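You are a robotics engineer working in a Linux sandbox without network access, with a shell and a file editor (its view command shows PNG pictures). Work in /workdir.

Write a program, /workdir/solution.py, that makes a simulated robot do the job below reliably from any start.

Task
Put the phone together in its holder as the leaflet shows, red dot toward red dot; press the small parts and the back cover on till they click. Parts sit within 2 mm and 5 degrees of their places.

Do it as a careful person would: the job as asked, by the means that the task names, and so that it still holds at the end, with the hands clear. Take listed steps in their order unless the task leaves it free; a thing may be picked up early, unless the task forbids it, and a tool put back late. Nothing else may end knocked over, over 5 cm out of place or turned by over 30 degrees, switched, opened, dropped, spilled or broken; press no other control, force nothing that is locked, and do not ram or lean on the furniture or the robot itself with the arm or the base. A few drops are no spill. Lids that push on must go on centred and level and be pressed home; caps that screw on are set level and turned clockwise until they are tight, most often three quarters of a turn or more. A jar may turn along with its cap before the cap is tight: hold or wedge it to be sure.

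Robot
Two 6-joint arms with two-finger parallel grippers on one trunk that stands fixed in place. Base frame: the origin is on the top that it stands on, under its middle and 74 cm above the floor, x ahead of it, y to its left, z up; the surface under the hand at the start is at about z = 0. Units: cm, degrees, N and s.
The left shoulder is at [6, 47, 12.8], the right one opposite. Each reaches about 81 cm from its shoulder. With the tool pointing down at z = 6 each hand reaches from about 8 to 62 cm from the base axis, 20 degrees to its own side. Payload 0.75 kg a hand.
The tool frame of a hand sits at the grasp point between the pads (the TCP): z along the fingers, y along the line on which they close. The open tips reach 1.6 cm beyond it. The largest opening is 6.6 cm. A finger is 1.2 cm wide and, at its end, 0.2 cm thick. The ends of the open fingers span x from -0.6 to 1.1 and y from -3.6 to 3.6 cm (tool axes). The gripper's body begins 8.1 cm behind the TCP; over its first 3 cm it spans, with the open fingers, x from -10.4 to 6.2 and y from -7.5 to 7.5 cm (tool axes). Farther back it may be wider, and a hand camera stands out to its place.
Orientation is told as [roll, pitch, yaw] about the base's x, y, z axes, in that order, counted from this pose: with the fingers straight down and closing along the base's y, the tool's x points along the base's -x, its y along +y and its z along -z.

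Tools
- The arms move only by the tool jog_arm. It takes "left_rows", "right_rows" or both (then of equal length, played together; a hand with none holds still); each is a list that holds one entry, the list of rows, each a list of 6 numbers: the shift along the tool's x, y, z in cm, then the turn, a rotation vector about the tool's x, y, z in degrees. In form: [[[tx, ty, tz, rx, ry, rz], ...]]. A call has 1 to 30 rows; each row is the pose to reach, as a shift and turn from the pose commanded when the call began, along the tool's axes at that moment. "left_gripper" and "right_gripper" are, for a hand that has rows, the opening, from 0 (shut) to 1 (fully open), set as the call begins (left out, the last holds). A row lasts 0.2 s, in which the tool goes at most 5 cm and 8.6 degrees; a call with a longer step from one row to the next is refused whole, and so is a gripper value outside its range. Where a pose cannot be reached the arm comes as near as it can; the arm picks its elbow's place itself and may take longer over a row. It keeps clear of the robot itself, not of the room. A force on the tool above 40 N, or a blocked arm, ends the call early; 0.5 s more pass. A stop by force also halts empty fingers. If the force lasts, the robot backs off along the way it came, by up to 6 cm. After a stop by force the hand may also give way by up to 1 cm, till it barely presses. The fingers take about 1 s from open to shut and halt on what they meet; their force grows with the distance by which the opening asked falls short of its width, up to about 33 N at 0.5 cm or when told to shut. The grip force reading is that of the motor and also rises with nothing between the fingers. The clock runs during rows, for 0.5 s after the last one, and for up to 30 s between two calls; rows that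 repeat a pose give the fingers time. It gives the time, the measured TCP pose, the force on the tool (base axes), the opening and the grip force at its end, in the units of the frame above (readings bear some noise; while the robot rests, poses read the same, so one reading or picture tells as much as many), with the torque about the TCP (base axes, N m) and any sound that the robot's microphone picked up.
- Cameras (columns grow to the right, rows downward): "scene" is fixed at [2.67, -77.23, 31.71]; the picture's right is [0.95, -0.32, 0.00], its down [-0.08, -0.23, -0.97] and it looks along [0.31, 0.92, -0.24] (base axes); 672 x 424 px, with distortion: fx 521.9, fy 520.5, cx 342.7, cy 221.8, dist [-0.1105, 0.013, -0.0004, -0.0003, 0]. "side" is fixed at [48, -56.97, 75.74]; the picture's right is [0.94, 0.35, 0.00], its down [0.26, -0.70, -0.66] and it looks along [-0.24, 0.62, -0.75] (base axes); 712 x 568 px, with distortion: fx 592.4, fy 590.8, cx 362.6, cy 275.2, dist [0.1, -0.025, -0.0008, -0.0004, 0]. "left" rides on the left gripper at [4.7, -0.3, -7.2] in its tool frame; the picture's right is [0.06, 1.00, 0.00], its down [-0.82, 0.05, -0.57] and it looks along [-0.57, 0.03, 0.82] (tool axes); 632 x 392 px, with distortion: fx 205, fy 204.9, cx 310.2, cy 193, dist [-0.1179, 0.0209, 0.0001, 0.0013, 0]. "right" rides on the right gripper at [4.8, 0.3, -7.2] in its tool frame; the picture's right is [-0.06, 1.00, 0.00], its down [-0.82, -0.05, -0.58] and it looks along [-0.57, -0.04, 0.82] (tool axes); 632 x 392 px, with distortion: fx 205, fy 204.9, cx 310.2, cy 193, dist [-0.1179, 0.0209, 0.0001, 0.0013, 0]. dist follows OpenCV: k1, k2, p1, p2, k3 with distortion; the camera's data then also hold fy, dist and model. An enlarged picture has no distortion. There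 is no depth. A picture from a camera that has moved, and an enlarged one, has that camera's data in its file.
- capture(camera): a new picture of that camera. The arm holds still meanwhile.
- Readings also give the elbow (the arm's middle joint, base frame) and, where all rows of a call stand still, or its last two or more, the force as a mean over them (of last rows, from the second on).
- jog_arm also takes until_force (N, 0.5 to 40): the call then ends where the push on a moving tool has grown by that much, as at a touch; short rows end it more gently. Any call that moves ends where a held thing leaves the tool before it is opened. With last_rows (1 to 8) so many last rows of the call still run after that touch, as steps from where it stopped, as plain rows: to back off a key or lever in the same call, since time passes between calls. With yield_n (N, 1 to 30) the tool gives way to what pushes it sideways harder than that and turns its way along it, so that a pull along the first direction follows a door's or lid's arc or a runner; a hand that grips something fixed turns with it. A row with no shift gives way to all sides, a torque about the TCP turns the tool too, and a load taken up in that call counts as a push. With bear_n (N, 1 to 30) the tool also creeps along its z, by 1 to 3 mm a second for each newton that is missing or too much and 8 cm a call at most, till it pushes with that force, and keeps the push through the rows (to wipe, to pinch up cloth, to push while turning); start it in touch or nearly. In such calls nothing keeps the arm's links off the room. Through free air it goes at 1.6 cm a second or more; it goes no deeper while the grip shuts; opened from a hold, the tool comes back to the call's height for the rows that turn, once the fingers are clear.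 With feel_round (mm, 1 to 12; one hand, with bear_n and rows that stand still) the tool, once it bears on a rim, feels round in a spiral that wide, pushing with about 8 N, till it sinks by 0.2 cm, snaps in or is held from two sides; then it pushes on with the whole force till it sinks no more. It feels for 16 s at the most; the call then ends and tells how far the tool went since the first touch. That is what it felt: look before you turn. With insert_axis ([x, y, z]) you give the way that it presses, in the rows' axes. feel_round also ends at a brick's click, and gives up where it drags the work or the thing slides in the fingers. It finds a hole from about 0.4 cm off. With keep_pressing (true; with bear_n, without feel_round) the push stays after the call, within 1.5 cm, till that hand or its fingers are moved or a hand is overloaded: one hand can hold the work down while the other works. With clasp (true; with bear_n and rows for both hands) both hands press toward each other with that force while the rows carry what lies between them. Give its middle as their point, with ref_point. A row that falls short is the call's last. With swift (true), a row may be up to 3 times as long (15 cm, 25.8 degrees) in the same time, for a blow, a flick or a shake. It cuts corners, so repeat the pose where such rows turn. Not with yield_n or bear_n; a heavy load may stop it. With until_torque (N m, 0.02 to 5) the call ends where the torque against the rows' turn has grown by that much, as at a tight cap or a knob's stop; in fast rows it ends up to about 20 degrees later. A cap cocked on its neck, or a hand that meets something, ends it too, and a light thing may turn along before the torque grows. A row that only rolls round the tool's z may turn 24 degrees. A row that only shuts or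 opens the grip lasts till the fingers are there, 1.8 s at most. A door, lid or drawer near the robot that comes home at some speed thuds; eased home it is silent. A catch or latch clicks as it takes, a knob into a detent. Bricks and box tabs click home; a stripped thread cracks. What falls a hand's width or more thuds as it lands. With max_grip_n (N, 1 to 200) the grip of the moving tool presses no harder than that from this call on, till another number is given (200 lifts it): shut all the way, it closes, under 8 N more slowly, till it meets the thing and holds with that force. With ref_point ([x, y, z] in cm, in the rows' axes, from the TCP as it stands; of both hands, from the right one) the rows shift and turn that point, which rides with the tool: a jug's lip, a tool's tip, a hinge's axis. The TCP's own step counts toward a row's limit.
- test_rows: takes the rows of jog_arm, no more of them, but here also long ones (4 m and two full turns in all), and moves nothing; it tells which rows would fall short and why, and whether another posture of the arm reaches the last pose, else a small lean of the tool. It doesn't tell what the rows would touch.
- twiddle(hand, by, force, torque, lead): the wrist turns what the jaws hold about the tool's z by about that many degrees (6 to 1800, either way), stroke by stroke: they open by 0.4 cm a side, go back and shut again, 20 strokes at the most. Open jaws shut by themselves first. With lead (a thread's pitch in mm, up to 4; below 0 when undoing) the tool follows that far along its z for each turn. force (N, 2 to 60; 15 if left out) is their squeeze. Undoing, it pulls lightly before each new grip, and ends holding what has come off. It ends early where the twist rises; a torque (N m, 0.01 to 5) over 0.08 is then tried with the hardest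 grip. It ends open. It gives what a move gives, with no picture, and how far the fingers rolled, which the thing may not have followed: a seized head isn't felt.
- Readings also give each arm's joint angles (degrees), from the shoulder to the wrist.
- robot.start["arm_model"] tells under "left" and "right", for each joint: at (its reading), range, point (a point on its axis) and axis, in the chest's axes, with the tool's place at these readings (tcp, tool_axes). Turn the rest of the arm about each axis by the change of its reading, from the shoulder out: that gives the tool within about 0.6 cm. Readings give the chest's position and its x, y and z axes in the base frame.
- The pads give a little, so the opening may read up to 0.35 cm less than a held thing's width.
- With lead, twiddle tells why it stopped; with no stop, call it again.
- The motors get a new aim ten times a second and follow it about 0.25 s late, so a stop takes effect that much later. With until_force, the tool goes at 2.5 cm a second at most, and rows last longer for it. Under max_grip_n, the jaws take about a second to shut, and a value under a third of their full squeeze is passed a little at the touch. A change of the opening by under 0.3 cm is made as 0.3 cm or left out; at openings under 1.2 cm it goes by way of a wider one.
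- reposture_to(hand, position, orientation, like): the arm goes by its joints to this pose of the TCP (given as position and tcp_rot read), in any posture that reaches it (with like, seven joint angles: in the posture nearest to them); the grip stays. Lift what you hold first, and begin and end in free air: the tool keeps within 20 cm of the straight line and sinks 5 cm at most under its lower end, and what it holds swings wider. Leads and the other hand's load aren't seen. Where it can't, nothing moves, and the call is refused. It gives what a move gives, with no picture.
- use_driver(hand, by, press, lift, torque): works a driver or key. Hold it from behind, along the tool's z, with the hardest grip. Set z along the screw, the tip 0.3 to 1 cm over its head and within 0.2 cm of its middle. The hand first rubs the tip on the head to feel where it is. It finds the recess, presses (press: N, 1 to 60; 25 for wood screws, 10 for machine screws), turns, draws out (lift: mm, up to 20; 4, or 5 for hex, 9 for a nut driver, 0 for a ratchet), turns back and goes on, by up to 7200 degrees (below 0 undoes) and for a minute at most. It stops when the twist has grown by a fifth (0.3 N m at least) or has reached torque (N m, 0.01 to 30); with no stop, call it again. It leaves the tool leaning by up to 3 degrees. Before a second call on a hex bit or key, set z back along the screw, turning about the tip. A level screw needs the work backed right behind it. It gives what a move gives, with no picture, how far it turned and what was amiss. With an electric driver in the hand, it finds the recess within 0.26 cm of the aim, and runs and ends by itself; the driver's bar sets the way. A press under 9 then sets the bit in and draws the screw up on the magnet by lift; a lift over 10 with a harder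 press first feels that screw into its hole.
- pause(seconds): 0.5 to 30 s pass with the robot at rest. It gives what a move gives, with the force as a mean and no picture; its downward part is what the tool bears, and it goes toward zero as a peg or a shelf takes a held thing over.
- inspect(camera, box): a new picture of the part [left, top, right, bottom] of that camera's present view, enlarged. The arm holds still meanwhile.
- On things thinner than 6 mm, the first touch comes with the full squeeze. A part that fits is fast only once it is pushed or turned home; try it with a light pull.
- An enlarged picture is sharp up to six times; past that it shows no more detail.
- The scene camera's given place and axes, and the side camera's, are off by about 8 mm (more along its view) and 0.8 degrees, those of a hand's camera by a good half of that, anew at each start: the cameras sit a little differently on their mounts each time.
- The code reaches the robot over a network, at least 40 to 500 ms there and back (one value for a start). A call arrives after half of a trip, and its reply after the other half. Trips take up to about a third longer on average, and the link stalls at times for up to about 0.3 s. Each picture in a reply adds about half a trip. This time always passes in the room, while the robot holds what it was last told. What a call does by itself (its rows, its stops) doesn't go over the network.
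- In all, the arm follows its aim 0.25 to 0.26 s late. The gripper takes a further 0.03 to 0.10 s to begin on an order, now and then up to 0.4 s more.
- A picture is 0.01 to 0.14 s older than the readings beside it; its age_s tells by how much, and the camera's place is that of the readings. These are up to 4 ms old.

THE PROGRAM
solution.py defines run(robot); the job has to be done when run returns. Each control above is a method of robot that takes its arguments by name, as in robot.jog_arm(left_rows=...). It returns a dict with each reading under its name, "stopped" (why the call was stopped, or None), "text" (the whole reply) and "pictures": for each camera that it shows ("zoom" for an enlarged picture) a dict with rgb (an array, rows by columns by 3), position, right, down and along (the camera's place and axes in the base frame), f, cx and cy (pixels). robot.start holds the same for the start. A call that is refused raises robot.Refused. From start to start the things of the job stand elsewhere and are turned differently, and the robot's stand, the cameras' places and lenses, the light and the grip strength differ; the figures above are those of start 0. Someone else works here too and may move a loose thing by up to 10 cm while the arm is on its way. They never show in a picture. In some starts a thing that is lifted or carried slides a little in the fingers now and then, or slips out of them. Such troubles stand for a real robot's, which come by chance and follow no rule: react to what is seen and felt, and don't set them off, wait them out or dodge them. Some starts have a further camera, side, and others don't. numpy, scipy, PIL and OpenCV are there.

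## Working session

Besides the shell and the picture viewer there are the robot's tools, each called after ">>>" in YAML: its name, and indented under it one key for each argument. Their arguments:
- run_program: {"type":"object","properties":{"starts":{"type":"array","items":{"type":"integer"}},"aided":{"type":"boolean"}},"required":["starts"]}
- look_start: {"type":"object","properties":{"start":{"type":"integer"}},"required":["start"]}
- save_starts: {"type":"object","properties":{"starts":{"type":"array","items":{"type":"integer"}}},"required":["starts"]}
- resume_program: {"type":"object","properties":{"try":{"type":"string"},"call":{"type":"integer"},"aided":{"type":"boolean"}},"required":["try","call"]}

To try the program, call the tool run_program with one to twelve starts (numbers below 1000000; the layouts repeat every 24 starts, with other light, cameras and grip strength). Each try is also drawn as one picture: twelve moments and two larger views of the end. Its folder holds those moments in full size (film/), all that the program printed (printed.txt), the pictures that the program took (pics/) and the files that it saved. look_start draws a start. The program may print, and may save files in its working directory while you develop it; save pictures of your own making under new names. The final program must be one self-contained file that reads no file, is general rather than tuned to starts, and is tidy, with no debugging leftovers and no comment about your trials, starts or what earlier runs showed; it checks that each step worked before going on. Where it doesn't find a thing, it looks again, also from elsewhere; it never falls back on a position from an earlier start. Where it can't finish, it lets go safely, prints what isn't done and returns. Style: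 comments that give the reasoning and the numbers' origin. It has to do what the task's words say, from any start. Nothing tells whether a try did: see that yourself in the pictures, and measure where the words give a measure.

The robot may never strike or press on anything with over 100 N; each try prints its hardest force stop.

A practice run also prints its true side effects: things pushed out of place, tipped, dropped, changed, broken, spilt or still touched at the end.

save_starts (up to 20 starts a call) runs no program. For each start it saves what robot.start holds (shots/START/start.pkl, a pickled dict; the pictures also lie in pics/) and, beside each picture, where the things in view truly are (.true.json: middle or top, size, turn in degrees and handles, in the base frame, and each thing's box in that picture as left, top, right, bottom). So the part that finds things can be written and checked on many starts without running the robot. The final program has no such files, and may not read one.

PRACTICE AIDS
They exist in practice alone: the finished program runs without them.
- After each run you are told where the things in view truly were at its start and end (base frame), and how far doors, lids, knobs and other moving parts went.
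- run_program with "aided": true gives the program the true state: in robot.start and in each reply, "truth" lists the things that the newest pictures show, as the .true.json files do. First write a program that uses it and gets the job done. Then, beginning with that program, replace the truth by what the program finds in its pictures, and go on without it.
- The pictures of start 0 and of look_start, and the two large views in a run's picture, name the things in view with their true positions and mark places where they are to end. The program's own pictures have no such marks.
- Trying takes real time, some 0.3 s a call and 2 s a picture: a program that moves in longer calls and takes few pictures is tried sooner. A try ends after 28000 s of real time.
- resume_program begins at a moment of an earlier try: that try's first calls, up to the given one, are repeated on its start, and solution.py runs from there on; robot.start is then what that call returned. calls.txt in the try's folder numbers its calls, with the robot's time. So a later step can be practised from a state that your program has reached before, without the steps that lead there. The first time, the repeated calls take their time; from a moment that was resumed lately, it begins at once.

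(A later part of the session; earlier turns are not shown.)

>>> run_program:
  starts: [0,3,10,14,16,17,18,19,20,21,22,23]

```text
start 0: the program ran to its end; ended at 540 s after 439 calls; force stops 0; side effects: sp frame is still touched; picture: runs/101_start0/film.png
truly, at the start (base frame, cm): phone frame middle [28.1, 29.3, 1.8], turned -79.0 degrees; main board middle [36.6, 37.7, 1.5], turned -79.0 degrees; charging board middle [33.8, -10.2, 1.6], turned -84.0 degrees; phone battery middle [25.6, -30.5, 1.6], turned -84.0 degrees; large camera middle [38.1, 30.3, 1.6], turned -79.0 degrees; small camera middle [39.1, 24.8, 1.6], turned -79.0 degrees; loudspeaker middle [32.0, -15.8, 1.6], turned -84.0 degrees; vibration motor middle [36.8, -15.3, 1.6], turned -84.0 degrees; board shield middle [37.8, -25.9, 1.4], turned -84.0 degrees; connector strip middle [33.0, -26.3, 1.3], turned -84.0 degrees; back cover middle [24.2, -16.8, 1.5], turned -84.0 degrees; blue parts board middle [30.3, -21.4, 0.7], turned -84.0 degrees; blue parts board middle [33.2, 30.4, 0.7], turned -79.0 degrees; leaflet middle [62.0, 4.0, 13.3], turned -87.0 degrees
truly, at the end (base frame, cm): phone frame middle [28.1, 42.4, 23.4], turned -3.0 degrees; main board middle [36.6, 37.7, 1.5], turned -79.0 degrees; charging board middle [33.8, -10.2, 1.6], turned -84.0 degrees; phone battery middle [25.6, -30.5, 1.6], turned -84.0 degrees; large camera middle [38.0, 30.3, 1.6], turned -79.0 degrees; small camera middle [39.0, 24.8, 1.6], turned -79.0 degrees; loudspeaker middle [32.0, -15.8, 1.6], turned -84.0 degrees; vibration motor middle [36.8, -15.3, 1.6], turned -84.0 degrees; board shield middle [37.8, -25.9, 1.4], turned -84.0 degrees; connector strip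 middle [33.0, -26.3, 1.3], turned -84.0 degrees; back cover middle [24.2, -16.8, 1.5], turned -84.0 degrees; blue parts board middle [33.2, 30.4, 0.7], turned -79.0 degrees; blue parts board middle [30.3, -21.4, 0.7], turned -84.0 degrees
Trying again, since the frame is not seen in its place.
Trying again, since the frame was not found.
Trying again, since the frame was not found.
Trying again, since the frame was not found.
Trying again, since the frame was not found.
Trying again, since the frame was not found.
Trying again, since the frame was not found.
Trying again, since the frame was not found.
GAVE UP the frame could not be put in

start 3: the program ran to its end; ended at 540 s after 472 calls; force stops 0; side effects: sp frame is still touched; picture: runs/101_start3/film.png
truly, at the start (base frame, cm): phone frame middle [28.8, 25.7, 1.8], turned -73.0 degrees; main board middle [36.4, 34.9, 1.5], turned -73.0 degrees; charging board middle [41.7, -21.5, 1.6], turned -99.0 degrees; phone battery middle [28.8, -39.2, 1.6], turned -99.0 degrees; large camera middle [38.6, 27.7, 1.6], turned -73.0 degrees; small camera middle [40.3, 22.3, 1.6], turned -73.0 degrees; loudspeaker middle [38.6, -26.5, 1.6], turned -99.0 degrees; vibration motor middle [43.3, -27.2, 1.6], turned -99.0 degrees; board shield middle [41.7, -37.7, 1.4], turned -99.0 degrees; connector strip middle [37.0, -37.0, 1.3], turned -99.0 degrees; back cover middle [30.8, -25.5, 1.5], turned -99.0 degrees; leaflet middle [59.8, -0.5, 13.3], turned -91.0 degrees; blue parts board middle [35.6, -31.5, 0.7], turned -99.0 degrees; blue parts board middle [33.7, 27.2, 0.7], turned -73.0 degrees
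truly, at the end (base frame, cm): phone frame middle [28.3, 42.9, 22.8], turned 4.0 degrees; main board middle [36.4, 34.9, 1.5], turned -73.0 degrees; charging board middle [41.7, -21.5, 1.6], turned -99.0 degrees; phone battery middle [28.8, -39.2, 1.6], turned -99.0 degrees; large camera middle [38.6, 27.7, 1.6], turned -73.0 degrees; small camera middle [40.2, 22.3, 1.6], turned -73.0 degrees; loudspeaker middle [38.6, -26.5, 1.6], turned -99.0 degrees; vibration motor middle [43.3, -27.2, 1.6], turned -99.0 degrees; board shield middle [41.7, -37.7, 1.4], turned -99.0 degrees; connector strip middle [37.0, -37.0, 1.3], turned -99.0 degrees; back cover middle [30.8, -25.5, 1.5], turned -99.0 degrees; blue parts board middle [35.6, -31.5, 0.7], turned -99.0 degrees; blue parts board middle [33.7, 27.2, 0.7], turned -73.0 degrees
Trying again, since the frame is not seen in its place.
Trying again, since the frame was not found.
Trying again, since the frame was not found.
Trying again, since the frame was not found.
Trying again, since the frame was not found.
Trying again, since the frame was not found.
Trying again, since the frame was not found.
Trying again, since the frame was not found.
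GAVE UP the frame could not be put in

start 10: the program ran to its end; ended at 382 s after 232 calls; force stops 0; side effects: sp frame is still touched; picture: runs/101_start10/film.png
truly, at the start (base frame, cm): phone frame middle [20.4, 29.7, 1.8], turned -72.0 degrees; main board middle [27.8, 39.1, 1.5], turned -72.0 degrees; charging board middle [22.3, -11.3, 1.6], turned -91.0 degrees; phone battery middle [11.7, -30.5, 1.6], turned -91.0 degrees; large camera middle [30.2, 31.9, 1.6], turned -72.0 degrees; small camera middle [32.0, 26.5, 1.6], turned -72.0 degrees; loudspeaker middle [19.8, -16.6, 1.6], turned -91.0 degrees; vibration motor middle [24.6, -16.7, 1.6], turned -91.0 degrees; board shield middle [24.3, -27.3, 1.4], turned -91.0 degrees; connector strip middle [19.5, -27.2, 1.3], turned -91.0 degrees; back cover middle [12.0, -16.7, 1.5], turned -91.0 degrees; leaflet middle [44.4, -5.1, 13.3], turned -92.0 degrees; blue parts board middle [17.4, -22.0, 0.7], turned -91.0 degrees; blue parts board middle [25.3, 31.3, 0.7], turned -72.0 degrees
truly, at the end (base frame, cm): phone frame middle [27.9, 41.4, 23.6], turned -3.0 degrees; main board middle [27.8, 39.1, 1.5], turned -72.0 degrees; charging board middle [22.3, -11.3, 1.6], turned -91.0 degrees; phone battery middle [11.7, -30.5, 1.6], turned -91.0 degrees; large camera middle [30.2, 31.9, 1.6], turned -72.0 degrees; small camera middle [31.9, 26.5, 1.6], turned -72.0 degrees; loudspeaker middle [19.8, -16.6, 1.6], turned -91.0 degrees; vibration motor middle [24.6, -16.7, 1.6], turned -91.0 degrees; board shield middle [24.3, -27.3, 1.4], turned -91.0 degrees; connector strip middle [19.5, -27.2, 1.3], turned -91.0 degrees; back cover middle [12.0, -16.7, 1.5],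 turned -91.0 degrees; blue parts board middle [25.3, 31.3, 0.7], turned -72.0 degrees; blue parts board middle [17.4, -22.0, 0.7], turned -91.0 degrees; leaflet middle [44.4, -5.1, 13.3], turned -92.0 degrees
Trying again, since the left hand lost sight of the holder.
Trying again, since the holder was not found.
Trying again, since the holder was not found.
Trying again, since the holder was not found.
Trying again, since the holder was not found.
Trying again, since the holder was not found.
Trying again, since the holder was not found.
Trying again, since the holder was not found.
GAVE UP the frame could not be put in

start 14: the program ran to its end; ended at 353 s after 236 calls; force stops 0; side effects: sp frame is still touched; picture: runs/101_start14/film.png
truly, at the start (base frame, cm): phone frame middle [22.6, 20.3, 1.8], turned -65.0 degrees; main board middle [28.8, 30.5, 1.5], turned -65.0 degrees; charging board middle [36.7, -17.7, 1.6], turned -81.0 degrees; phone battery middle [29.8, -38.5, 1.6], turned -81.0 degrees; large camera middle [32.0, 23.7, 1.6], turned -65.0 degrees; small camera middle [34.4, 18.6, 1.6], turned -65.0 degrees; loudspeaker middle [35.2, -23.4, 1.6], turned -81.0 degrees; vibration motor middle [39.9, -22.6, 1.6], turned -81.0 degrees; board shield middle [41.7, -33.1, 1.4], turned -81.0 degrees; connector strip middle [36.9, -33.9, 1.3], turned -81.0 degrees; back cover middle [27.5, -24.9, 1.5], turned -81.0 degrees; leaflet middle [59.3, -2.2, 13.3], turned -95.0 degrees; blue parts board middle [33.9, -29.1, 0.7], turned -81.0 degrees; blue parts board middle [27.3, 22.5, 0.7], turned -65.0 degrees
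truly, at the end (base frame, cm): phone frame middle [27.5, 41.5, 23.4], turned -2.0 degrees; main board middle [28.8, 30.5, 1.5], turned -65.0 degrees; charging board middle [36.7, -17.7, 1.6], turned -81.0 degrees; phone battery middle [29.8, -38.5, 1.6], turned -81.0 degrees; large camera middle [32.0, 23.7, 1.6], turned -65.0 degrees; small camera middle [34.4, 18.6, 1.6], turned -65.0 degrees; loudspeaker middle [35.2, -23.4, 1.6], turned -81.0 degrees; vibration motor middle [39.9, -22.6, 1.6], turned -81.0 degrees; board shield middle [41.7, -33.1, 1.4], turned -81.0 degrees; connector strip middle [36.9, -33.9, 1.3], turned -81.0 degrees; back cover middle [27.5, -24.9, 1.5], turned -81.0 degrees; blue parts board middle [33.9, -29.1, 0.7], turned -81.0 degrees; blue parts board middle [27.3, 22.5, 0.7], turned -65.0 degrees
Trying again, since the left hand lost sight of the holder.
Trying again, since the holder was not found.
Trying again, since the holder was not found.
Trying again, since the holder was not found.
Trying again, since the holder was not found.
Trying again, since the holder was not found.
Trying again, since the holder was not found.
Trying again, since the holder was not found.
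GAVE UP the frame could not be put in

start 16: the program ran to its end; ended at 508 s after 436 calls; force stops 0; side effects: sp frame is still touched; picture: runs/101_start16/film.png
truly, at the start (base frame, cm): phone frame middle [23.3, 36.1, 1.8], turned -93.0 degrees; main board middle [33.6, 42.2, 1.5], turned -93.0 degrees; charging board middle [31.7, -9.5, 1.6], turned -103.0 degrees; phone battery middle [17.4, -26.1, 1.6], turned -103.0 degrees; large camera middle [33.3, 34.6, 1.6], turned -93.0 degrees; small camera middle [33.0, 29.0, 1.6], turned -93.0 degrees; loudspeaker middle [28.1, -14.2, 1.6], turned -103.0 degrees; vibration motor middle [32.8, -15.3, 1.6], turned -103.0 degrees; board shield middle [30.4, -25.6, 1.4], turned -103.0 degrees; connector strip middle [25.8, -24.5, 1.3], turned -103.0 degrees; back cover middle [20.5, -12.7, 1.5], turned -103.0 degrees; blue parts board middle [24.8, -19.0, 0.7], turned -103.0 degrees; leaflet middle [54.3, 15.3, 13.3], turned -84.0 degrees; blue parts board middle [28.5, 35.8, 0.7], turned -93.0 degrees
truly, at the end (base frame, cm): phone frame middle [27.8, 41.9, 23.2], turned 6.0 degrees; main board middle [33.6, 42.2, 1.5], turned -93.0 degrees; charging board middle [31.7, -9.5, 1.6], turned -103.0 degrees; phone battery middle [17.4, -26.1, 1.6], turned -103.0 degrees; large camera middle [33.2, 34.7, 1.6], turned -93.0 degrees; small camera middle [32.8, 29.2, 1.6], turned -93.0 degrees; loudspeaker middle [28.1, -14.2, 1.6], turned -103.0 degrees; vibration motor middle [32.8, -15.3, 1.6], turned -103.0 degrees; board shield middle [30.4, -25.6, 1.4], turned -103.0 degrees; connector strip middle [25.8, -24.5, 1.3], turned -103.0 degrees; back cover middle [20.5, -12.7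, 1.5], turned -103.0 degrees; blue parts board middle [28.5, 35.9, 0.7], turned -93.0 degrees; blue parts board middle [24.8, -19.0, 0.7], turned -103.0 degrees; leaflet middle [54.3, 15.3, 13.3], turned -84.0 degrees
Trying again, since the left hand lost sight of the holder.
Trying again, since the frame is not seen in its place.
Trying again, since the frame was not found.
Trying again, since the frame was not found.
Trying again, since the frame was not found.
Trying again, since the frame was not found.
Trying again, since the frame was not found.
Trying again, since the frame was not found.
GAVE UP the frame could not be put in

start 17: the program ran to its end; ended at 212 s after 156 calls; force stops 0; side effects: sp frame is still touched; picture: runs/101_start17/film.png
truly, at the start (base frame, cm): phone frame middle [19.3, 23.0, 1.8], turned -110.0 degrees; main board middle [30.9, 25.9, 1.5], turned -110.0 degrees; charging board middle [29.7, -14.7, 1.6], turned -99.0 degrees; phone battery middle [16.6, -32.2, 1.6], turned -99.0 degrees; large camera middle [28.4, 18.7, 1.6], turned -110.0 degrees; small camera middle [26.5, 13.4, 1.6], turned -110.0 degrees; loudspeaker middle [26.5, -19.7, 1.6], turned -99.0 degrees; vibration motor middle [31.2, -20.4, 1.6], turned -99.0 degrees; board shield middle [29.5, -30.9, 1.4], turned -99.0 degrees; connector strip middle [24.8, -30.1, 1.3], turned -99.0 degrees; back cover middle [18.7, -18.6, 1.5], turned -99.0 degrees; leaflet middle [51.4, -0.7, 13.3], turned -84.0 degrees; blue parts board middle [24.2, 21.3, 0.7], turned -110.0 degrees; blue parts board middle [23.4, -24.6, 0.7], turned -99.0 degrees
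truly, at the end (base frame, cm): phone frame middle [27.7, 42.2, 23.3], turned 2.0 degrees; main board middle [30.9, 25.9, 1.5], turned -110.0 degrees; charging board middle [29.7, -14.7, 1.6], turned -99.0 degrees; phone battery middle [16.6, -32.2, 1.6], turned -99.0 degrees; large camera middle [28.3, 18.9, 1.6], turned -110.0 degrees; small camera middle [24.9, 14.7, 0.7], turned -110.0 degrees; loudspeaker middle [26.5, -19.7, 1.6], turned -99.0 degrees; vibration motor middle [31.2, -20.4, 1.6], turned -99.0 degrees; board shield middle [29.5, -30.9, 1.4], turned -99.0 degrees; connector strip middle [24.8, -30.1, 1.3], turned -99.0 degrees; back cover middle [18.7, -18.6, 1.5], turned -99.0 degrees; blue parts board middle [23.4, -24.6, 0.7], turned -99.0 degrees; blue parts board middle [24.2, 21.3, 0.7], turned -110.0 degrees
Trying again, since the left hand lost sight of the holder.
Trying again, since the left hand lost sight of the holder.
Trying again, since the left arm was stopped: stopped in row 4 (left hand): the arm was blocked (upper arm on something outside); the commanded pose is now the measured one.
Trying again, since the left arm was stopped: stopped in row 3 (left hand): the arm was blocked (upper arm on something outside); the commanded pose is now the measured one.
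Trying again, since the left arm was stopped: stopped in row 3 (left hand): the arm was blocked (upper arm on something outside); the commanded pose is now the measured one.
Trying again, since the left arm was stopped: stopped in row 3 (left hand): the arm was blocked (upper arm on something outside); the commanded pose is now the measured one.
Trying again, since the left arm was stopped: stopped in row 3 (left hand): the arm was blocked (upper arm on something outside); the commanded pose is now the measured one.
Trying again, since the left arm was stopped: stopped in row 3 (left hand): the arm was blocked (upper arm on something outside); the commanded pose is now the measured one.
GAVE UP the frame could not be put in

start 18: the program ran to its end; ended at 580 s after 479 calls; force stops 0; side effects: sp frame is still touched; picture: runs/101_start18/film.png
truly, at the start (base frame, cm): phone frame middle [24.0, 37.6, 1.8], turned -124.0 degrees; main board middle [36.0, 37.5, 1.5], turned -124.0 degrees; charging board middle [31.4, -8.2, 1.6], turned -108.0 degrees; phone battery middle [15.7, -23.5, 1.6], turned -108.0 degrees; large camera middle [31.7, 31.2, 1.6], turned -124.0 degrees; small camera middle [28.6, 26.6, 1.6], turned -124.0 degrees; loudspeaker middle [27.5, -12.6, 1.6], turned -108.0 degrees; vibration motor middle [32.0, -14.1, 1.6], turned -108.0 degrees; board shield middle [28.7, -24.2, 1.4], turned -108.0 degrees; connector strip middle [24.2, -22.7, 1.3], turned -108.0 degrees; back cover middle [20.0, -10.4, 1.5], turned -108.0 degrees; blue parts board middle [23.7, -17.1, 0.7], turned -108.0 degrees; leaflet middle [56.1, 9.9, 13.3], turned -88.0 degrees; blue parts board middle [28.3, 34.7, 0.7], turned -124.0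 degrees
truly, at the end (base frame, cm): phone frame middle [27.4, 41.6, 22.5], turned 2.0 degrees; main board middle [36.0, 37.6, 1.5], turned -124.0 degrees; charging board middle [31.4, -8.2, 1.6], turned -108.0 degrees; phone battery middle [15.7, -23.5, 1.6], turned -108.0 degrees; large camera middle [31.1, 32.4, 1.3], turned -124.0 degrees; small camera middle [27.3, 28.6, 0.7], turned -127.0 degrees; loudspeaker middle [27.5, -12.6, 1.6], turned -108.0 degrees; vibration motor middle [32.0, -14.1, 1.6], turned -108.0 degrees; board shield middle [28.7, -24.2, 1.4], turned -108.0 degrees; connector strip middle [24.2, -22.7, 1.3], turned -108.0 degrees; back cover middle [20.0, -10.4, 1.5], turned -108.0 degrees; blue parts board middle [28.3, 34.8, 0.7], turned -124.0 degrees; blue parts board middle [23.7, -17.1, 0.7], turned -108.0 degrees; leaflet middle [56.1, 9.9, 13.3], turned -88.0 degrees
Trying again, since the frame is not seen in its place.
Trying again, since the frame was not found.
Trying again, since the frame was not found.
Trying again, since the frame was not found.
Trying again, since the frame was not found.
Trying again, since the frame was not found.
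Trying again, since the frame was not found.
Trying again, since the frame was not found.
GAVE UP the frame could not be put in

start 19: the program ran to its end; ended at 420 s after 282 calls; force stops 0; side effects: sp frame is still touched; picture: runs/101_start19/film.png
truly, at the start (base frame, cm): phone frame middle [17.1, 25.2, 1.8], turned -129.0 degrees; main board middle [29.1, 24.0, 1.5], turned -129.0 degrees; charging board middle [30.2, -18.9, 1.6], turned -71.0 degrees; phone battery middle [26.7, -40.5, 1.6], turned -71.0 degrees; large camera middle [24.3, 18.1, 1.6], turned -129.0 degrees; small camera middle [20.7, 13.8, 1.6], turned -129.0 degrees; loudspeaker middle [29.7, -24.8, 1.6], turned -71.0 degrees; vibration motor middle [34.2, -23.3, 1.6], turned -71.0 degrees; board shield middle [37.6, -33.3, 1.4], turned -71.0 degrees; connector strip middle [33.0, -34.8, 1.3], turned -71.0 degrees; back cover middle [22.3, -27.5, 1.5], turned -71.0 degrees; blue parts board middle [29.3, -30.6, 0.7], turned -71.0 degrees; blue parts board middle [21.2, 21.9, 0.7], turned -129.0 degrees; leaflet middle [58.0, -6.9, 13.3], turned -80.0 degrees
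truly, at the end (base frame, cm): phone frame middle [27.5, 41.3, 23.1], turned -3.0 degrees; main board middle [29.1, 24.0, 1.5], turned -129.0 degrees; charging board middle [30.2, -18.9, 1.6], turned -71.0 degrees; phone battery middle [26.7, -40.5, 1.6], turned -71.0 degrees; large camera middle [24.2, 18.4, 1.6], turned -129.0 degrees; small camera middle [19.6, 15.4, 0.7], turned -128.0 degrees; loudspeaker middle [29.7, -24.8, 1.6], turned -71.0 degrees; vibration motor middle [34.2, -23.3, 1.6], turned -71.0 degrees; board shield middle [37.6, -33.3, 1.4], turned -71.0 degrees; connector strip middle [33.0, -34.8, 1.3], turned -71.0 degrees; back cover middle [22.3, -27.5, 1.5], turned -71.0 degrees; blue parts board middle [29.3, -30.6, 0.7], turned -71.0 degrees; blue parts board middle [21.2, 21.9, 0.7], turned -129.0 degrees
Trying again, since the left hand lost sight of the holder.
Trying again, since the holder was not found.
Trying again, since the holder was not found.
Trying again, since the holder was not found.
Trying again, since the holder was not found.
Trying again, since the holder was not found.
Trying again, since the holder was not found.
Trying again, since the holder was not found.
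GAVE UP the frame could not be put in

start 20: the program ran to its end; ended at 530 s after 452 calls; force stops 0; side effects: sp frame is still touched; picture: runs/101_start20/film.png
truly, at the start (base frame, cm): phone frame middle [20.5, 24.5, 1.8], turned -96.0 degrees; main board middle [31.2, 29.9, 1.5], turned -96.0 degrees; charging board middle [38.2, -16.2, 1.6], turned -100.0 degrees; phone battery middle [24.7, -33.5, 1.6], turned -100.0 degrees; large camera middle [30.3, 22.3, 1.6], turned -96.0 degrees; small camera middle [29.7, 16.8, 1.6], turned -96.0 degrees; loudspeaker middle [34.9, -21.1, 1.6], turned -100.0 degrees; vibration motor middle [39.6, -21.9, 1.6], turned -100.0 degrees; board shield middle [37.7, -32.4, 1.4], turned -100.0 degrees; connector strip middle [33.0, -31.5, 1.3], turned -100.0 degrees; back cover middle [27.2, -19.9, 1.5], turned -100.0 degrees; blue parts board middle [31.7, -26.0, 0.7], turned -100.0 degrees; blue parts board middle [25.7, 23.9, 0.7], turned -96.0 degrees; leaflet middle [59.0, -3.3, 13.3], turned -89.0 degrees
truly, at the end (base frame, cm): phone frame middle [27.3, 41.7, 23.3], turned 1.0 degrees; main board middle [31.2, 29.9, 1.5], turned -96.0 degrees; charging board middle [38.2, -16.2, 1.6], turned -100.0 degrees; phone battery middle [24.7, -33.5, 1.6], turned -100.0 degrees; large camera middle [30.3, 22.4, 1.6], turned -96.0 degrees; small camera middle [29.3, 17.2, 1.6], turned -97.0 degrees; loudspeaker middle [34.9, -21.1, 1.6], turned -100.0 degrees; vibration motor middle [39.6, -21.9, 1.6], turned -100.0 degrees; board shield middle [37.7, -32.4, 1.4], turned -100.0 degrees; connector strip middle [33.0, -31.5, 1.3], turned -100.0 degrees; back cover middle [27.2,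 -19.9, 1.5], turned -100.0 degrees; blue parts board middle [31.7, -26.0, 0.7], turned -100.0 degrees; blue parts board middle [25.7, 23.9, 0.7], turned -96.0 degrees
Trying again, since the frame is not seen in its place.
Trying again, since the frame was not found.
Trying again, since the frame was not found.
Trying again, since the frame was not found.
Trying again, since the frame was not found.
Trying again, since the frame was not found.
Trying again, since the frame was not found.
Trying again, since the frame was not found.
GAVE UP the frame could not be put in

start 21: the program ran to its end; ended at 418 s after 403 calls; force stops 0; side effects: sp frame is still touched; picture: runs/101_start21/film.png
truly, at the start (base frame, cm): phone frame middle [25.1, 20.3, 1.8], turned -67.0 degrees; main board middle [31.8, 30.3, 1.5], turned -67.0 degrees; charging board middle [34.0, -20.1, 1.6], turned -96.0 degrees; phone battery middle [21.8, -38.2, 1.6], turned -96.0 degrees; large camera middle [34.7, 23.3, 1.6], turned -67.0 degrees; small camera middle [36.9, 18.1, 1.6], turned -67.0 degrees; loudspeaker middle [31.1, -25.2, 1.6], turned -96.0 degrees; vibration motor middle [35.8, -25.7, 1.6], turned -96.0 degrees; board shield middle [34.7, -36.2, 1.4], turned -96.0 degrees; connector strip middle [29.9, -35.7, 1.3], turned -96.0 degrees; back cover middle [23.3, -24.5, 1.5], turned -96.0 degrees; blue parts board middle [29.9, 22.4, 0.7], turned -67.0 degrees; leaflet middle [60.9, -9.6, 13.3], turned -89.0 degrees; blue parts board middle [28.3, -30.3, 0.7], turned -96.0 degrees
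truly, at the end (base frame, cm): phone frame middle [27.5, 41.5, 23.2], turned -4.0 degrees; main board middle [31.8, 30.3, 1.5], turned -67.0 degrees; charging board middle [34.0, -20.1, 1.6], turned -96.0 degrees; phone battery middle [21.8, -38.2, 1.6], turned -96.0 degrees; large camera middle [34.7, 23.3, 1.6], turned -67.0 degrees; small camera middle [36.9, 18.1, 1.6], turned -67.0 degrees; loudspeaker middle [31.1, -25.2, 1.6], turned -96.0 degrees; vibration motor middle [35.8, -25.7, 1.6], turned -96.0 degrees; board shield middle [34.7, -36.2, 1.4], turned -96.0 degrees; connector strip middle [29.9, -35.7, 1.3], turned -96.0 degrees; back cover middle [23.3, -24.5, 1.5], turned -96.0 degrees; blue parts board middle [28.3, -30.3, 0.7], turned -96.0 degrees; blue parts board middle [29.9, 22.4, 0.7], turned -67.0 degrees
Trying again, since the frame is not seen in its place.
Trying again, since the frame was not found.
Trying again, since the frame was not found.
Trying again, since the frame was not found.
Trying again, since the frame was not found.
Trying again, since the frame was not found.
Trying again, since the frame was not found.
Trying again, since the frame was not found.
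GAVE UP the frame could not be put in

start 22: the program ran to its end; ended at 468 s after 276 calls; force stops 0; side effects: sp frame is still touched; picture: runs/101_start22/film.png
truly, at the start (base frame, cm): phone frame middle [28.8, 31.9, 1.8], turned -88.0 degrees; main board middle [38.5, 38.9, 1.5], turned -88.0 degrees; charging board middle [25.9, -8.0, 1.6], turned -78.0 degrees; phone battery middle [20.0, -29.1, 1.6], turned -78.0 degrees; large camera middle [38.9, 31.4, 1.6], turned -88.0 degrees; small camera middle [39.1, 25.8, 1.6], turned -88.0 degrees; loudspeaker middle [24.7, -13.7, 1.6], turned -78.0 degrees; vibration motor middle [29.4, -12.7, 1.6], turned -78.0 degrees; board shield middle [31.6, -23.1, 1.4], turned -78.0 degrees; connector strip middle [26.9, -24.1, 1.3], turned -78.0 degrees; back cover middle [17.1, -15.6, 1.5], turned -78.0 degrees; blue parts board middle [23.7, -19.5, 0.7], turned -78.0 degrees; blue parts board middle [34.0, 32.1, 0.7], turned -88.0 degrees; leaflet middle [60.2, -4.1, 13.3], turned -90.0 degrees
truly, at the end (base frame, cm): phone frame middle [27.6, 42.3, 22.7], turned 2.0 degrees; main board middle [38.5, 39.0, 1.5], turned -87.0 degrees; charging board middle [25.9, -8.0, 1.6], turned -78.0 degrees; phone battery middle [20.0, -29.1, 1.6], turned -78.0 degrees; large camera middle [38.8, 31.4, 1.6], turned -88.0 degrees; small camera middle [39.0, 25.9, 1.6], turned -88.0 degrees; loudspeaker middle [24.7, -13.7, 1.6], turned -78.0 degrees; vibration motor middle [29.4, -12.7, 1.6], turned -78.0 degrees; board shield middle [31.6, -23.1, 1.4], turned -78.0 degrees; connector strip middle [26.9, -24.1, 1.3], turned -78.0 degrees; back cover middle [17.1, -15.6, 1.5], turned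 -78.0 degrees; blue parts board middle [34.0, 32.1, 0.7], turned -88.0 degrees; blue parts board middle [23.7, -19.5, 0.7], turned -78.0 degrees
Trying again, since the left hand lost sight of the holder.
Trying again, since the left hand lost sight of the holder.
Trying again, since the left hand lost sight of the holder.
Trying again, since the holder was not found.
Trying again, since the holder was not found.
Trying again, since the holder was not found.
Trying again, since the holder was not found.
Trying again, since the holder was not found.
GAVE UP the frame could not be put in

start 23: the program ran to its end; ended at 382 s after 367 calls; force stops 0; side effects: sp frame is still touched; picture: runs/101_start23/film.png
truly, at the start (base frame, cm): phone frame middle [24.8, 21.9, 1.8], turned -82.0 degrees; main board middle [33.8, 29.8, 1.5], turned -82.0 degrees; charging board middle [37.8, -13.4, 1.6], turned -84.0 degrees; phone battery middle [29.7, -33.8, 1.6], turned -84.0 degrees; large camera middle [34.8, 22.2, 1.6], turned -82.0 degrees; small camera middle [35.5, 16.7, 1.6], turned -82.0 degrees; loudspeaker middle [36.0, -19.0, 1.6], turned -84.0 degrees; vibration motor middle [40.7, -18.5, 1.6], turned -84.0 degrees; board shield middle [41.9, -29.1, 1.4], turned -84.0 degrees; connector strip middle [37.1, -29.6, 1.3], turned -84.0 degrees; back cover middle [28.2, -20.1, 1.5], turned -84.0 degrees; blue parts board middle [34.3, -24.7, 0.7], turned -84.0 degrees; blue parts board middle [29.9, 22.6, 0.7], turned -82.0 degrees; leaflet middle [60.1, -2.6, 13.3], turned -82.0 degrees
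truly, at the end (base frame, cm): phone frame middle [27.5, 42.1, 22.8], turned 2.0 degrees; main board middle [33.8, 29.8, 1.5], turned -82.0 degrees; charging board middle [37.8, -13.4, 1.6], turned -84.0 degrees; phone battery middle [29.7, -33.8, 1.6], turned -84.0 degrees; large camera middle [34.8, 22.2, 1.6], turned -82.0 degrees; small camera middle [35.5, 16.7, 1.6], turned -82.0 degrees; loudspeaker middle [36.0, -19.0, 1.6], turned -84.0 degrees; vibration motor middle [40.7, -18.5, 1.6], turned -84.0 degrees; board shield middle [41.9, -29.1, 1.4], turned -84.0 degrees; connector strip middle [37.1, -29.6, 1.3], turned -84.0 degrees; back cover middle [28.2, -20.1, 1.5], turned -84.0 degrees; blue parts board middle [34.3, -24.7, 0.7], turned -84.0 degrees; blue parts board middle [29.9, 22.6, 0.7], turned -82.0 degrees
Trying again, since the left hand lost sight of the holder.
Trying again, since the left hand lost sight of the holder.
Trying again, since the frame was not found.
Trying again, since the frame was not found.
Trying again, since the frame was not found.
Trying again, since the frame was not found.
Trying again, since the frame was not found.
Trying again, since the frame was not found.
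GAVE UP the frame could not be put in
```

```bash
cd /workdir/runs; grep -v trace 101_start0/log.txt | cut -c1-250 | sed -n 1,60p; echo; grep -v trace 100_start*/log.txt | cut -c1-250 | sed -n 1,45p
```

```text
[2 3s]   grip (6.6,) {} 6.61 0.0
[5 4s]   calibrate left True share 1.00 [-0.43  0.31  0.43  0.07  0.19 -0.17]
[7 8s]   grip (6.6,) {} 6.61 0.0
[10 9s]   calibrate right True share 1.00 [ 0.02 -0.29 -0.55 -0.13  0.03  0.4 ]
[13 13s]   locate left left False 0 share 0.21 shift [-0.   -0.    0.07] turn [ 2.21 -3.42  0.  ]
[16 18s]   locate left holder False 1 share 0.82 shift [-0.   -0.   -0.36] turn [ 0.75 -4.29  0.06]
[20 25s]   locate right right False 2 share 0.29 shift [-0.    0.   -0.03] turn [-0.66 -1.31 -0.  ]
[23 29s]   locate right holder False 3 share 0.77 shift [-0.16  0.88  0.27] turn [-1.58 -1.71  2.03]
[24 33s] == checkpoint 24 pick frame cpu 1
[28 39s]   locate left holder True 4 share 0.90 shift [ 0.16  0.2  -0.45] turn [ 1.85 -3.82 -2.66]
[31 43s]   look left holder 5 share 0.87 shift [ 0.08  0.18 -0.48] turn [ 1.83 -3.59 -2.98] z 3.18
[36 50s]   locate left left True 6 share 0.96 shift [-0.39  0.44 -0.21] turn [ 2.7  -2.59 -3.21]
[36 50s]   measure frame in left 7 share 0.94 off [ 0.   -0.    0.    0.   -0.   -0.05] local [ 0.05 -5.2   1.4 ]
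[39 53s]   look left left 8 share 0.99 shift [-0.46  0.37 -0.24] turn [ 2.67 -2.53 -3.45] z 3.67 | fram 0.99 [ 0 -1  1]
[41 55s]   settle True 2 calls [0.1  0.15] {} z 2.68 miss [ 0.07 -0.06 -0.04] [ 0.  -0.2  0.1] F [0.1, -0.2, 2.0]
[43 56s]   look left left 9 share 1.00 shift [-0.48  0.36 -0.24] turn [ 2.63 -2.53 -3.56] z 2.60 | fram 1.00 [-1 -2  1]
[54 84s]   settle True 11 calls [0.04 0.06] {'lane': 0.1} z 2.33 miss [ 0.02  0.   -0.01] [0.  0.2 0.3] F [-0.4, -0.6, -0.8]
[56 85s]   look left left 10 share 0.99 shift [-0.49  0.37 -0.23] turn [ 2.61 -2.53 -3.59] z 2.33 | fram 0.99 [-1 -2  1]
[61 93s]   settle True 5 calls [0.1  0.06] {'lane': 0.06} z 0.55 miss [0.   0.01 0.05] [-1.   1.6  0.3] F [-0.2, 0.9, 0.5]
[62 94s]   grip (0,) {} 6.38 8.7
[64 95s]   look left left 11 share 0.99 shift [-0.5   0.39 -0.23] turn [ 2.56 -2.53 -3.69] z 0.60 | fram 0.99 [6 8 1]
[67 99s]   measure frame in hand 12 share 0.99 off [ 0.   -0.    0.    0.08 -0.6   0.01] local [ 0.01 -0.02 -0.81]
[67 99s] == checkpoint 67 place frame cpu 1
[72 106s]   measure frame in hand 13 share 0.99 off [ 0.   -0.    0.    0.09 -0.6   0.01] local [ 0.01 -0.02 -0.81]
[75 109s]   measure frame in hand 14 share 0.99 off [ 0.   -0.    0.    0.09 -0.6   0.01] local [ 0.01 -0.02 -0.81]
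[75 109s]   look left holder 15 share 0.81 shift [ 0.11  0.18 -0.49] turn [ 1.86 -3.6  -2.89] z 3.43
[79 113s]   settle True 4 calls [0.1  0.15] {} z 2.44 miss [-0.02 -0.01 -0.02] [ 0.1 -0.  -0.1] F [-0.4, 1.4, -2.1]
[81 114s]   measure frame in hand 16 share 0.99 off [ 0.   -0.    0.    0.1  -0.61  0.01] local [ 0.01 -0.02 -0.81]
[81 114s]   look left holder 17 share 0.79 shift [ 0.11  0.18 -0.48] turn [ 1.86 -3.6  -2.92] z 2.47
[91 127s]   settle True 10 calls [0.03 0.07 0.16] {'lane': 0.05} z 2.14 miss [ 0.02  0.   -0.  ] [-0.1  0.3 -0. ] F [0.5, -0.5, -0.6]
[93 128s]   measure frame in hand 18 share 0.99 off [ 0.   -0.    0.    0.1  -0.61  0.01] local [ 0.01 -0.02 -0.81]
[93 128s]   look left holder 19 share 0.77 shift [ 0.09  0.18 -0.48] turn [ 1.86 -3.6  -2.93] z 2.12
[94 130s]   grip (6.6,) {} 6.38 9.5
[126 218s]   settle True 32 calls [0.1  0.08] {'lane': 0.07} z 2.95 miss [ 0.05 -0.03 -0.07] [-0.   0.1  0.1] F [-0.1, 1.0, -0.3]
[127 220s] == checkpoint 127 seat frame cpu 2
[129 221s]   look left holder 20 share 0.32 shift [ 0.01  0.15 -0.46] turn [ 2.03 -3.26 -2.51] z 3.26 | fram 0.99 [0 0 0]
[129 221s]   measure frame in holder 21 share 0.24 off [-0.33 -0.11  0.87  0.18  0.81  0.42] local [-0.33 -0.11  2.92]
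[129 221s] !! PRINT Trying again, since the frame is not seen in its place.
[131 225s]   grip (7.18,) {} 6.38 9.6
[132 227s] == checkpoint 132 search frame cpu 2
[133 228s]   grip (6.6,) {} 6.38 9.2
[137 232s]   measure frame in hand 22 share 0.20 off [ 0.    0.05  0.6  -0.07 -1.09  0.22] local [30.93  9.29  2.  ]
[137 232s]   measure frame in hand 23 share 0.18 off [-0.04 -0.05  0.5  -0.53 -0.04  0.27] local [30.9   9.29  1.9 ]
[138 232s]   measure frame in hand 24 share 0.22 off [-0.15 -0.07  0.46 -0.49 -1.61  0.32] local [28.44  9.27  1.86]
[138 232s]   measure frame in hand 25 share 0.17 off [ 0.1   0.07  0.45  0.56 -0.02  0.28] local [28.5   9.27  1.85]
[139 232s]   measure frame in hand 26 share 0.18 off [-0.13 -0.07 -0.15 -0.   -0.49  2.36] local [32.97  7.83  0.05]
[139 232s]   measure frame in hand 27 share 0.13 off [0.1  0.17 0.13 0.04 0.33 2.44] local [32.87  7.81  0.33]
[141 232s]   measure frame in hand 28 share 0.23 off [ 0.05 -0.33 -0.05 -0.27  0.02 -1.04] local [41.92 11.97  2.65]
[141 232s]   measure frame in hand 29 share 0.23 off [-0.04  0.31 -0.01  0.35 -0.03 -1.04] local [41.9  11.96  2.69]
[142 232s]   measure frame in hand 30 share 0.22 off [-0.04  0.44  0.47  0.41  0.03  2.78] local [42.32 11.42  1.87]
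[142 232s]   measure frame in hand 31 share 0.22 off [ 0.06 -0.43  0.44 -0.42 -0.03  2.78] local [42.34 11.4   1.84]
[143 232s]   measure frame in hand 32 share 0.22 off [-0.2   0.29  1.12 -5.1   4.33 -1.59] local [42.33  8.    2.52]
[143 232s]   measure frame in hand 33 share 0.08 off [0.2  0.19 0.49 0.11 0.34 0.47] local [42.33  7.51  1.89]
[145 232s]   measure frame in hand 34 share 0.19 off [ 0.28 -0.24 -0.08  0.2  -0.52  1.98] local [22.83 10.93  0.12]
[145 232s]   measure frame in hand 35 share 0.12 off [-0.18  0.08  0.35  0.02  0.01  1.73] local [22.99 11.03  0.55]
[146 232s]   measure frame in hand 36 share 0.19 off [-0.19  0.05  0.18  0.13 -0.52  5.84] local [22.92  8.12  0.38]
[146 232s]   measure frame in hand 37 share 0.22 off [  0.16  -0.21   0.69 -32.93  -3.88   3.92] local [23.07  8.08  0.89]
[147 232s]   measure frame in hand 38 share 0.22 off [  0.24  -0.52  -0.42 -13.47   1.98  -1.22] local [17.04 11.   -0.22]
[147 232s]   measure frame in hand 39 share 0.21 off [-0.    0.53 -0.36 13.4  -1.5  -1.46] local [17.06 10.76 -0.16]
[151 245s]   measure frame in hand 40 share 0.21 off [-0.15  0.21 -0.41  0.34 -0.97  0.07] local [30.85 21.13  2.29]

100_start2/log.txt:[2 3s]   grip (6.6,) {} 6.6 0.1
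100_start2/log.txt:[5 4s]   calibrate left True share 0.99 [-0.71 -0.02  0.05 -0.15  0.15 -0.12]
100_start2/log.txt:[7 7s]   grip (6.6,) {} 6.6 0.0
100_start2/log.txt:[10 8s]   calibrate right True share 0.96 [ 0.13  0.41  0.23 -0.11  0.12  0.27]
100_start2/log.txt:[13 12s]   locate left left False 0 share 0.28 shift [ 0.   -0.    0.05] turn [ 0.26  0.02 -0.  ]
100_start2/log.txt:[16 16s]   locate left holder False 1 share 0.77 shift [-0.    0.    0.09] turn [-0.21 -0.05  0.  ]
100_start2/log.txt:[20 22s]   locate right right False 2 share 0.29 shift [-0.    0.    0.11] turn [-0.97 -0.97 -0.  ]
100_start2/log.txt:[23 26s]   locate right holder False 3 share 0.75 shift [0.2  0.17 0.22] turn [-1.63 -1.54  1.56]
100_start2/log.txt:[24 29s] == checkpoint 24 pick frame cpu 1
100_start2/log.txt:[28 35s]   locate left holder True 4 share 0.95 shift [ 0.22 -0.02 -0.02] turn [-0.46 -0.11  0.23]
100_start2/log.txt:[31 38s]   look left holder 5 share 0.93 shift [ 0.21 -0.02 -0.05] turn [-0.47 -0.07  0.3 ] z 2.70
100_start2/log.txt:[36 44s]   locate left left True 6 share 0.95 shift [ 0.24  0.26 -0.03] turn [-0.39 -0.14  0.39]
100_start2/log.txt:[36 44s]   measure frame in left 7 share 0.94 off [-0.   -0.   -0.    0.    0.    0.05] local [ 0.04 -5.2   1.4 ]
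100_start2/log.txt:[39 47s]   look left left 8 share 1.00 shift [ 0.22  0.29 -0.05] turn [-0.42 -0.15  0.32] z 3.55 | fram 0.99 [0 0 0]
100_start2/log.txt:[41 48s]   settle True 2 calls [0.1  0.15] {} z 2.68 miss [ 0.08 -0.03  0.02] [ 0. -0. -0.] F [0.1, -0.2, 0.3]
100_start2/log.txt:[43 50s]   look left left 9 share 0.99 shift [ 0.22  0.3  -0.03] turn [-0.42 -0.13  0.33] z 2.70 | fram 0.99 [-1 -1  0]
100_start2/log.txt:[51 72s]   settle True 8 calls [0.04 0.06] {'lane': 0.1} z 2.33 miss [ 0.01 -0.01  0.02] [-0.3  0.1  0.1] F [-0.5, -0.5, 1.9]
100_start2/log.txt:[53 74s]   look left left 10 share 0.99 shift [ 0.23  0.29 -0.04] turn [-0.43 -0.13  0.33] z 2.32 | fram 0.99 [-2  0  0]
100_start2/log.txt:[59 83s]   settle True 6 calls [0.1  0.06] {'lane': 0.06} z 0.63 miss [-0.02  0.01  0.03] [-1.9  0.7 -0.1] F [-0.5, 0.1, 1.0]
100_start2/log.txt:[60 85s]   grip (0,) {} 6.36 12.3
100_start2/log.txt:[62 86s]   look left left 11 share 0.99 shift [ 0.23  0.3  -0.03] turn [-0.43 -0.12  0.35] z 0.65 | fram 0.99 [ 5 -2  0]
100_start2/log.txt:[65 89s]   measure frame in hand 12 share 0.99 off [ 0.   -0.   -0.   -0.   -0.2   0.01] local [-0.03 -0.04 -0.74]
100_start2/log.txt:[65 89s] == checkpoint 65 place frame cpu 2
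100_start2/log.txt:[70 95s]   measure frame in hand 13 share 0.99 off [-0.01  0.   -0.   -0.04 -0.2   0.  ] local [-0.02 -0.04 -0.74]
100_start2/log.txt:[73 98s]   measure frame in hand 14 share 0.99 off [-0.01  0.   -0.01 -0.04 -0.2   0.01] local [-0.02 -0.04 -0.74]
100_start2/log.txt:[73 98s]   look left holder 15 share 0.42 shift [ 0.19 -0.02 -0.05] turn [-0.47 -0.07  0.3 ] z 3.41
100_start2/log.txt:[74 99s]   settle True 1 calls [0.1  0.15] {} z 2.44 miss [-0.03 -0.09  0.14] [ 0.  -0.2 -0.1] F [0.2, -1.0, 1.1]
100_start2/log.txt:[76 100s]   measure frame in hand 16 share 0.99 off [-0.01 -0.   -0.   -0.04 -0.19 -0.01] local [-0.02 -0.04 -0.74]
100_start2/log.txt:[76 100s]   look left holder 17 share 1.00 shift [ 0.22 -0.02 -0.04] turn [-0.45 -0.08  0.32] z 2.30
100_start2/log.txt:[89 113s]   settle True 13 calls [0.03 0.07 0.16] {'lane': 0.05} z 2.14 miss [ 0.   -0.01  0.02] [ 0.  -0.1 -0. ] F [-0.1, 0.2, -0.9]
100_start2/log.txt:[91 114s]   measure frame in hand 18 share 0.98 off [-0.01 -0.   -0.   -0.05 -0.19 -0.01] local [-0.02 -0.04 -0.74]
100_start2/log.txt:[91 114s]   look left holder 19 share 1.00 shift [ 0.2  -0.02 -0.04] turn [-0.45 -0.07  0.32] z 2.16
100_start2/log.txt:[100 121s]   settle True 9 calls [0.03 0.07 0.16] {'lane': 0.05} z 2.14 miss [-0.02  0.01  0.01] [ 0. -0. -0.] F [-1.4, 1.9, -1.1]
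100_start2/log.txt:[102 122s]   measure frame in hand 20 share 0.99 off [-0.01 -0.   -0.   -0.04 -0.2  -0.  ] local [-0.02 -0.04 -0.74]
100_start2/log.txt:[102 122s]   look left holder 21 share 1.00 shift [ 0.21 -0.02 -0.04] turn [-0.45 -0.07  0.31] z 2.15
100_start2/log.txt:[111 129s]   settle True 9 calls [0.03 0.07 0.16] {'lane': 0.05} z 2.14 miss [ 0.   -0.   -0.01] [ 0.  -0.1 -0. ] F [-0.8, 1.3, 0.0]
100_start2/log.txt:[113 130s]   measure frame in hand 22 share 0.98 off [-0.01  0.   -0.   -0.04 -0.2   0.  ] local [-0.02 -0.04 -0.74]
100_start2/log.txt:[113 130s]   look left holder 23 share 1.00 shift [ 0.21 -0.02 -0.03] turn [-0.45 -0.07  0.31] z 2.14
100_start2/log.txt:[114 131s]   grip (6.6,) {} 6.6 0.2
100_start2/log.txt:[143 212s]   settle True 29 calls [0.1  0.08] {'lane': 0.07} z 2.94 miss [-0.01 -0.04 -0.04] [-0.1 -0.1 -0.1] F [0.0, -0.4, -0.7]
100_start2/log.txt:[144 213s] == checkpoint 144 seat frame cpu 2
100_start2/log.txt:[146 214s]   look left holder 24 share 0.93 shift [ 0.2  -0.02 -0.04] turn [-0.4  -0.09  0.21] z 3.27 | fram 0.98 [0 0 0]
100_start2/log.txt:[146 214s]   measure frame in holder 25 share 0.97 off [-0.03 -0.04 -0.01 -0.05 -0.02 -0.02] local [-0.03 -0.04  2.04]
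100_start2/log.txt:[146 214s]   OFFSETS frame share 0.97 off [-0.03 -0.04 -0.01 -0.05 -0.02 -0.02]
100_start3/log.txt:[2 3s]   grip (6.6,) {} 6.61 0.0
```

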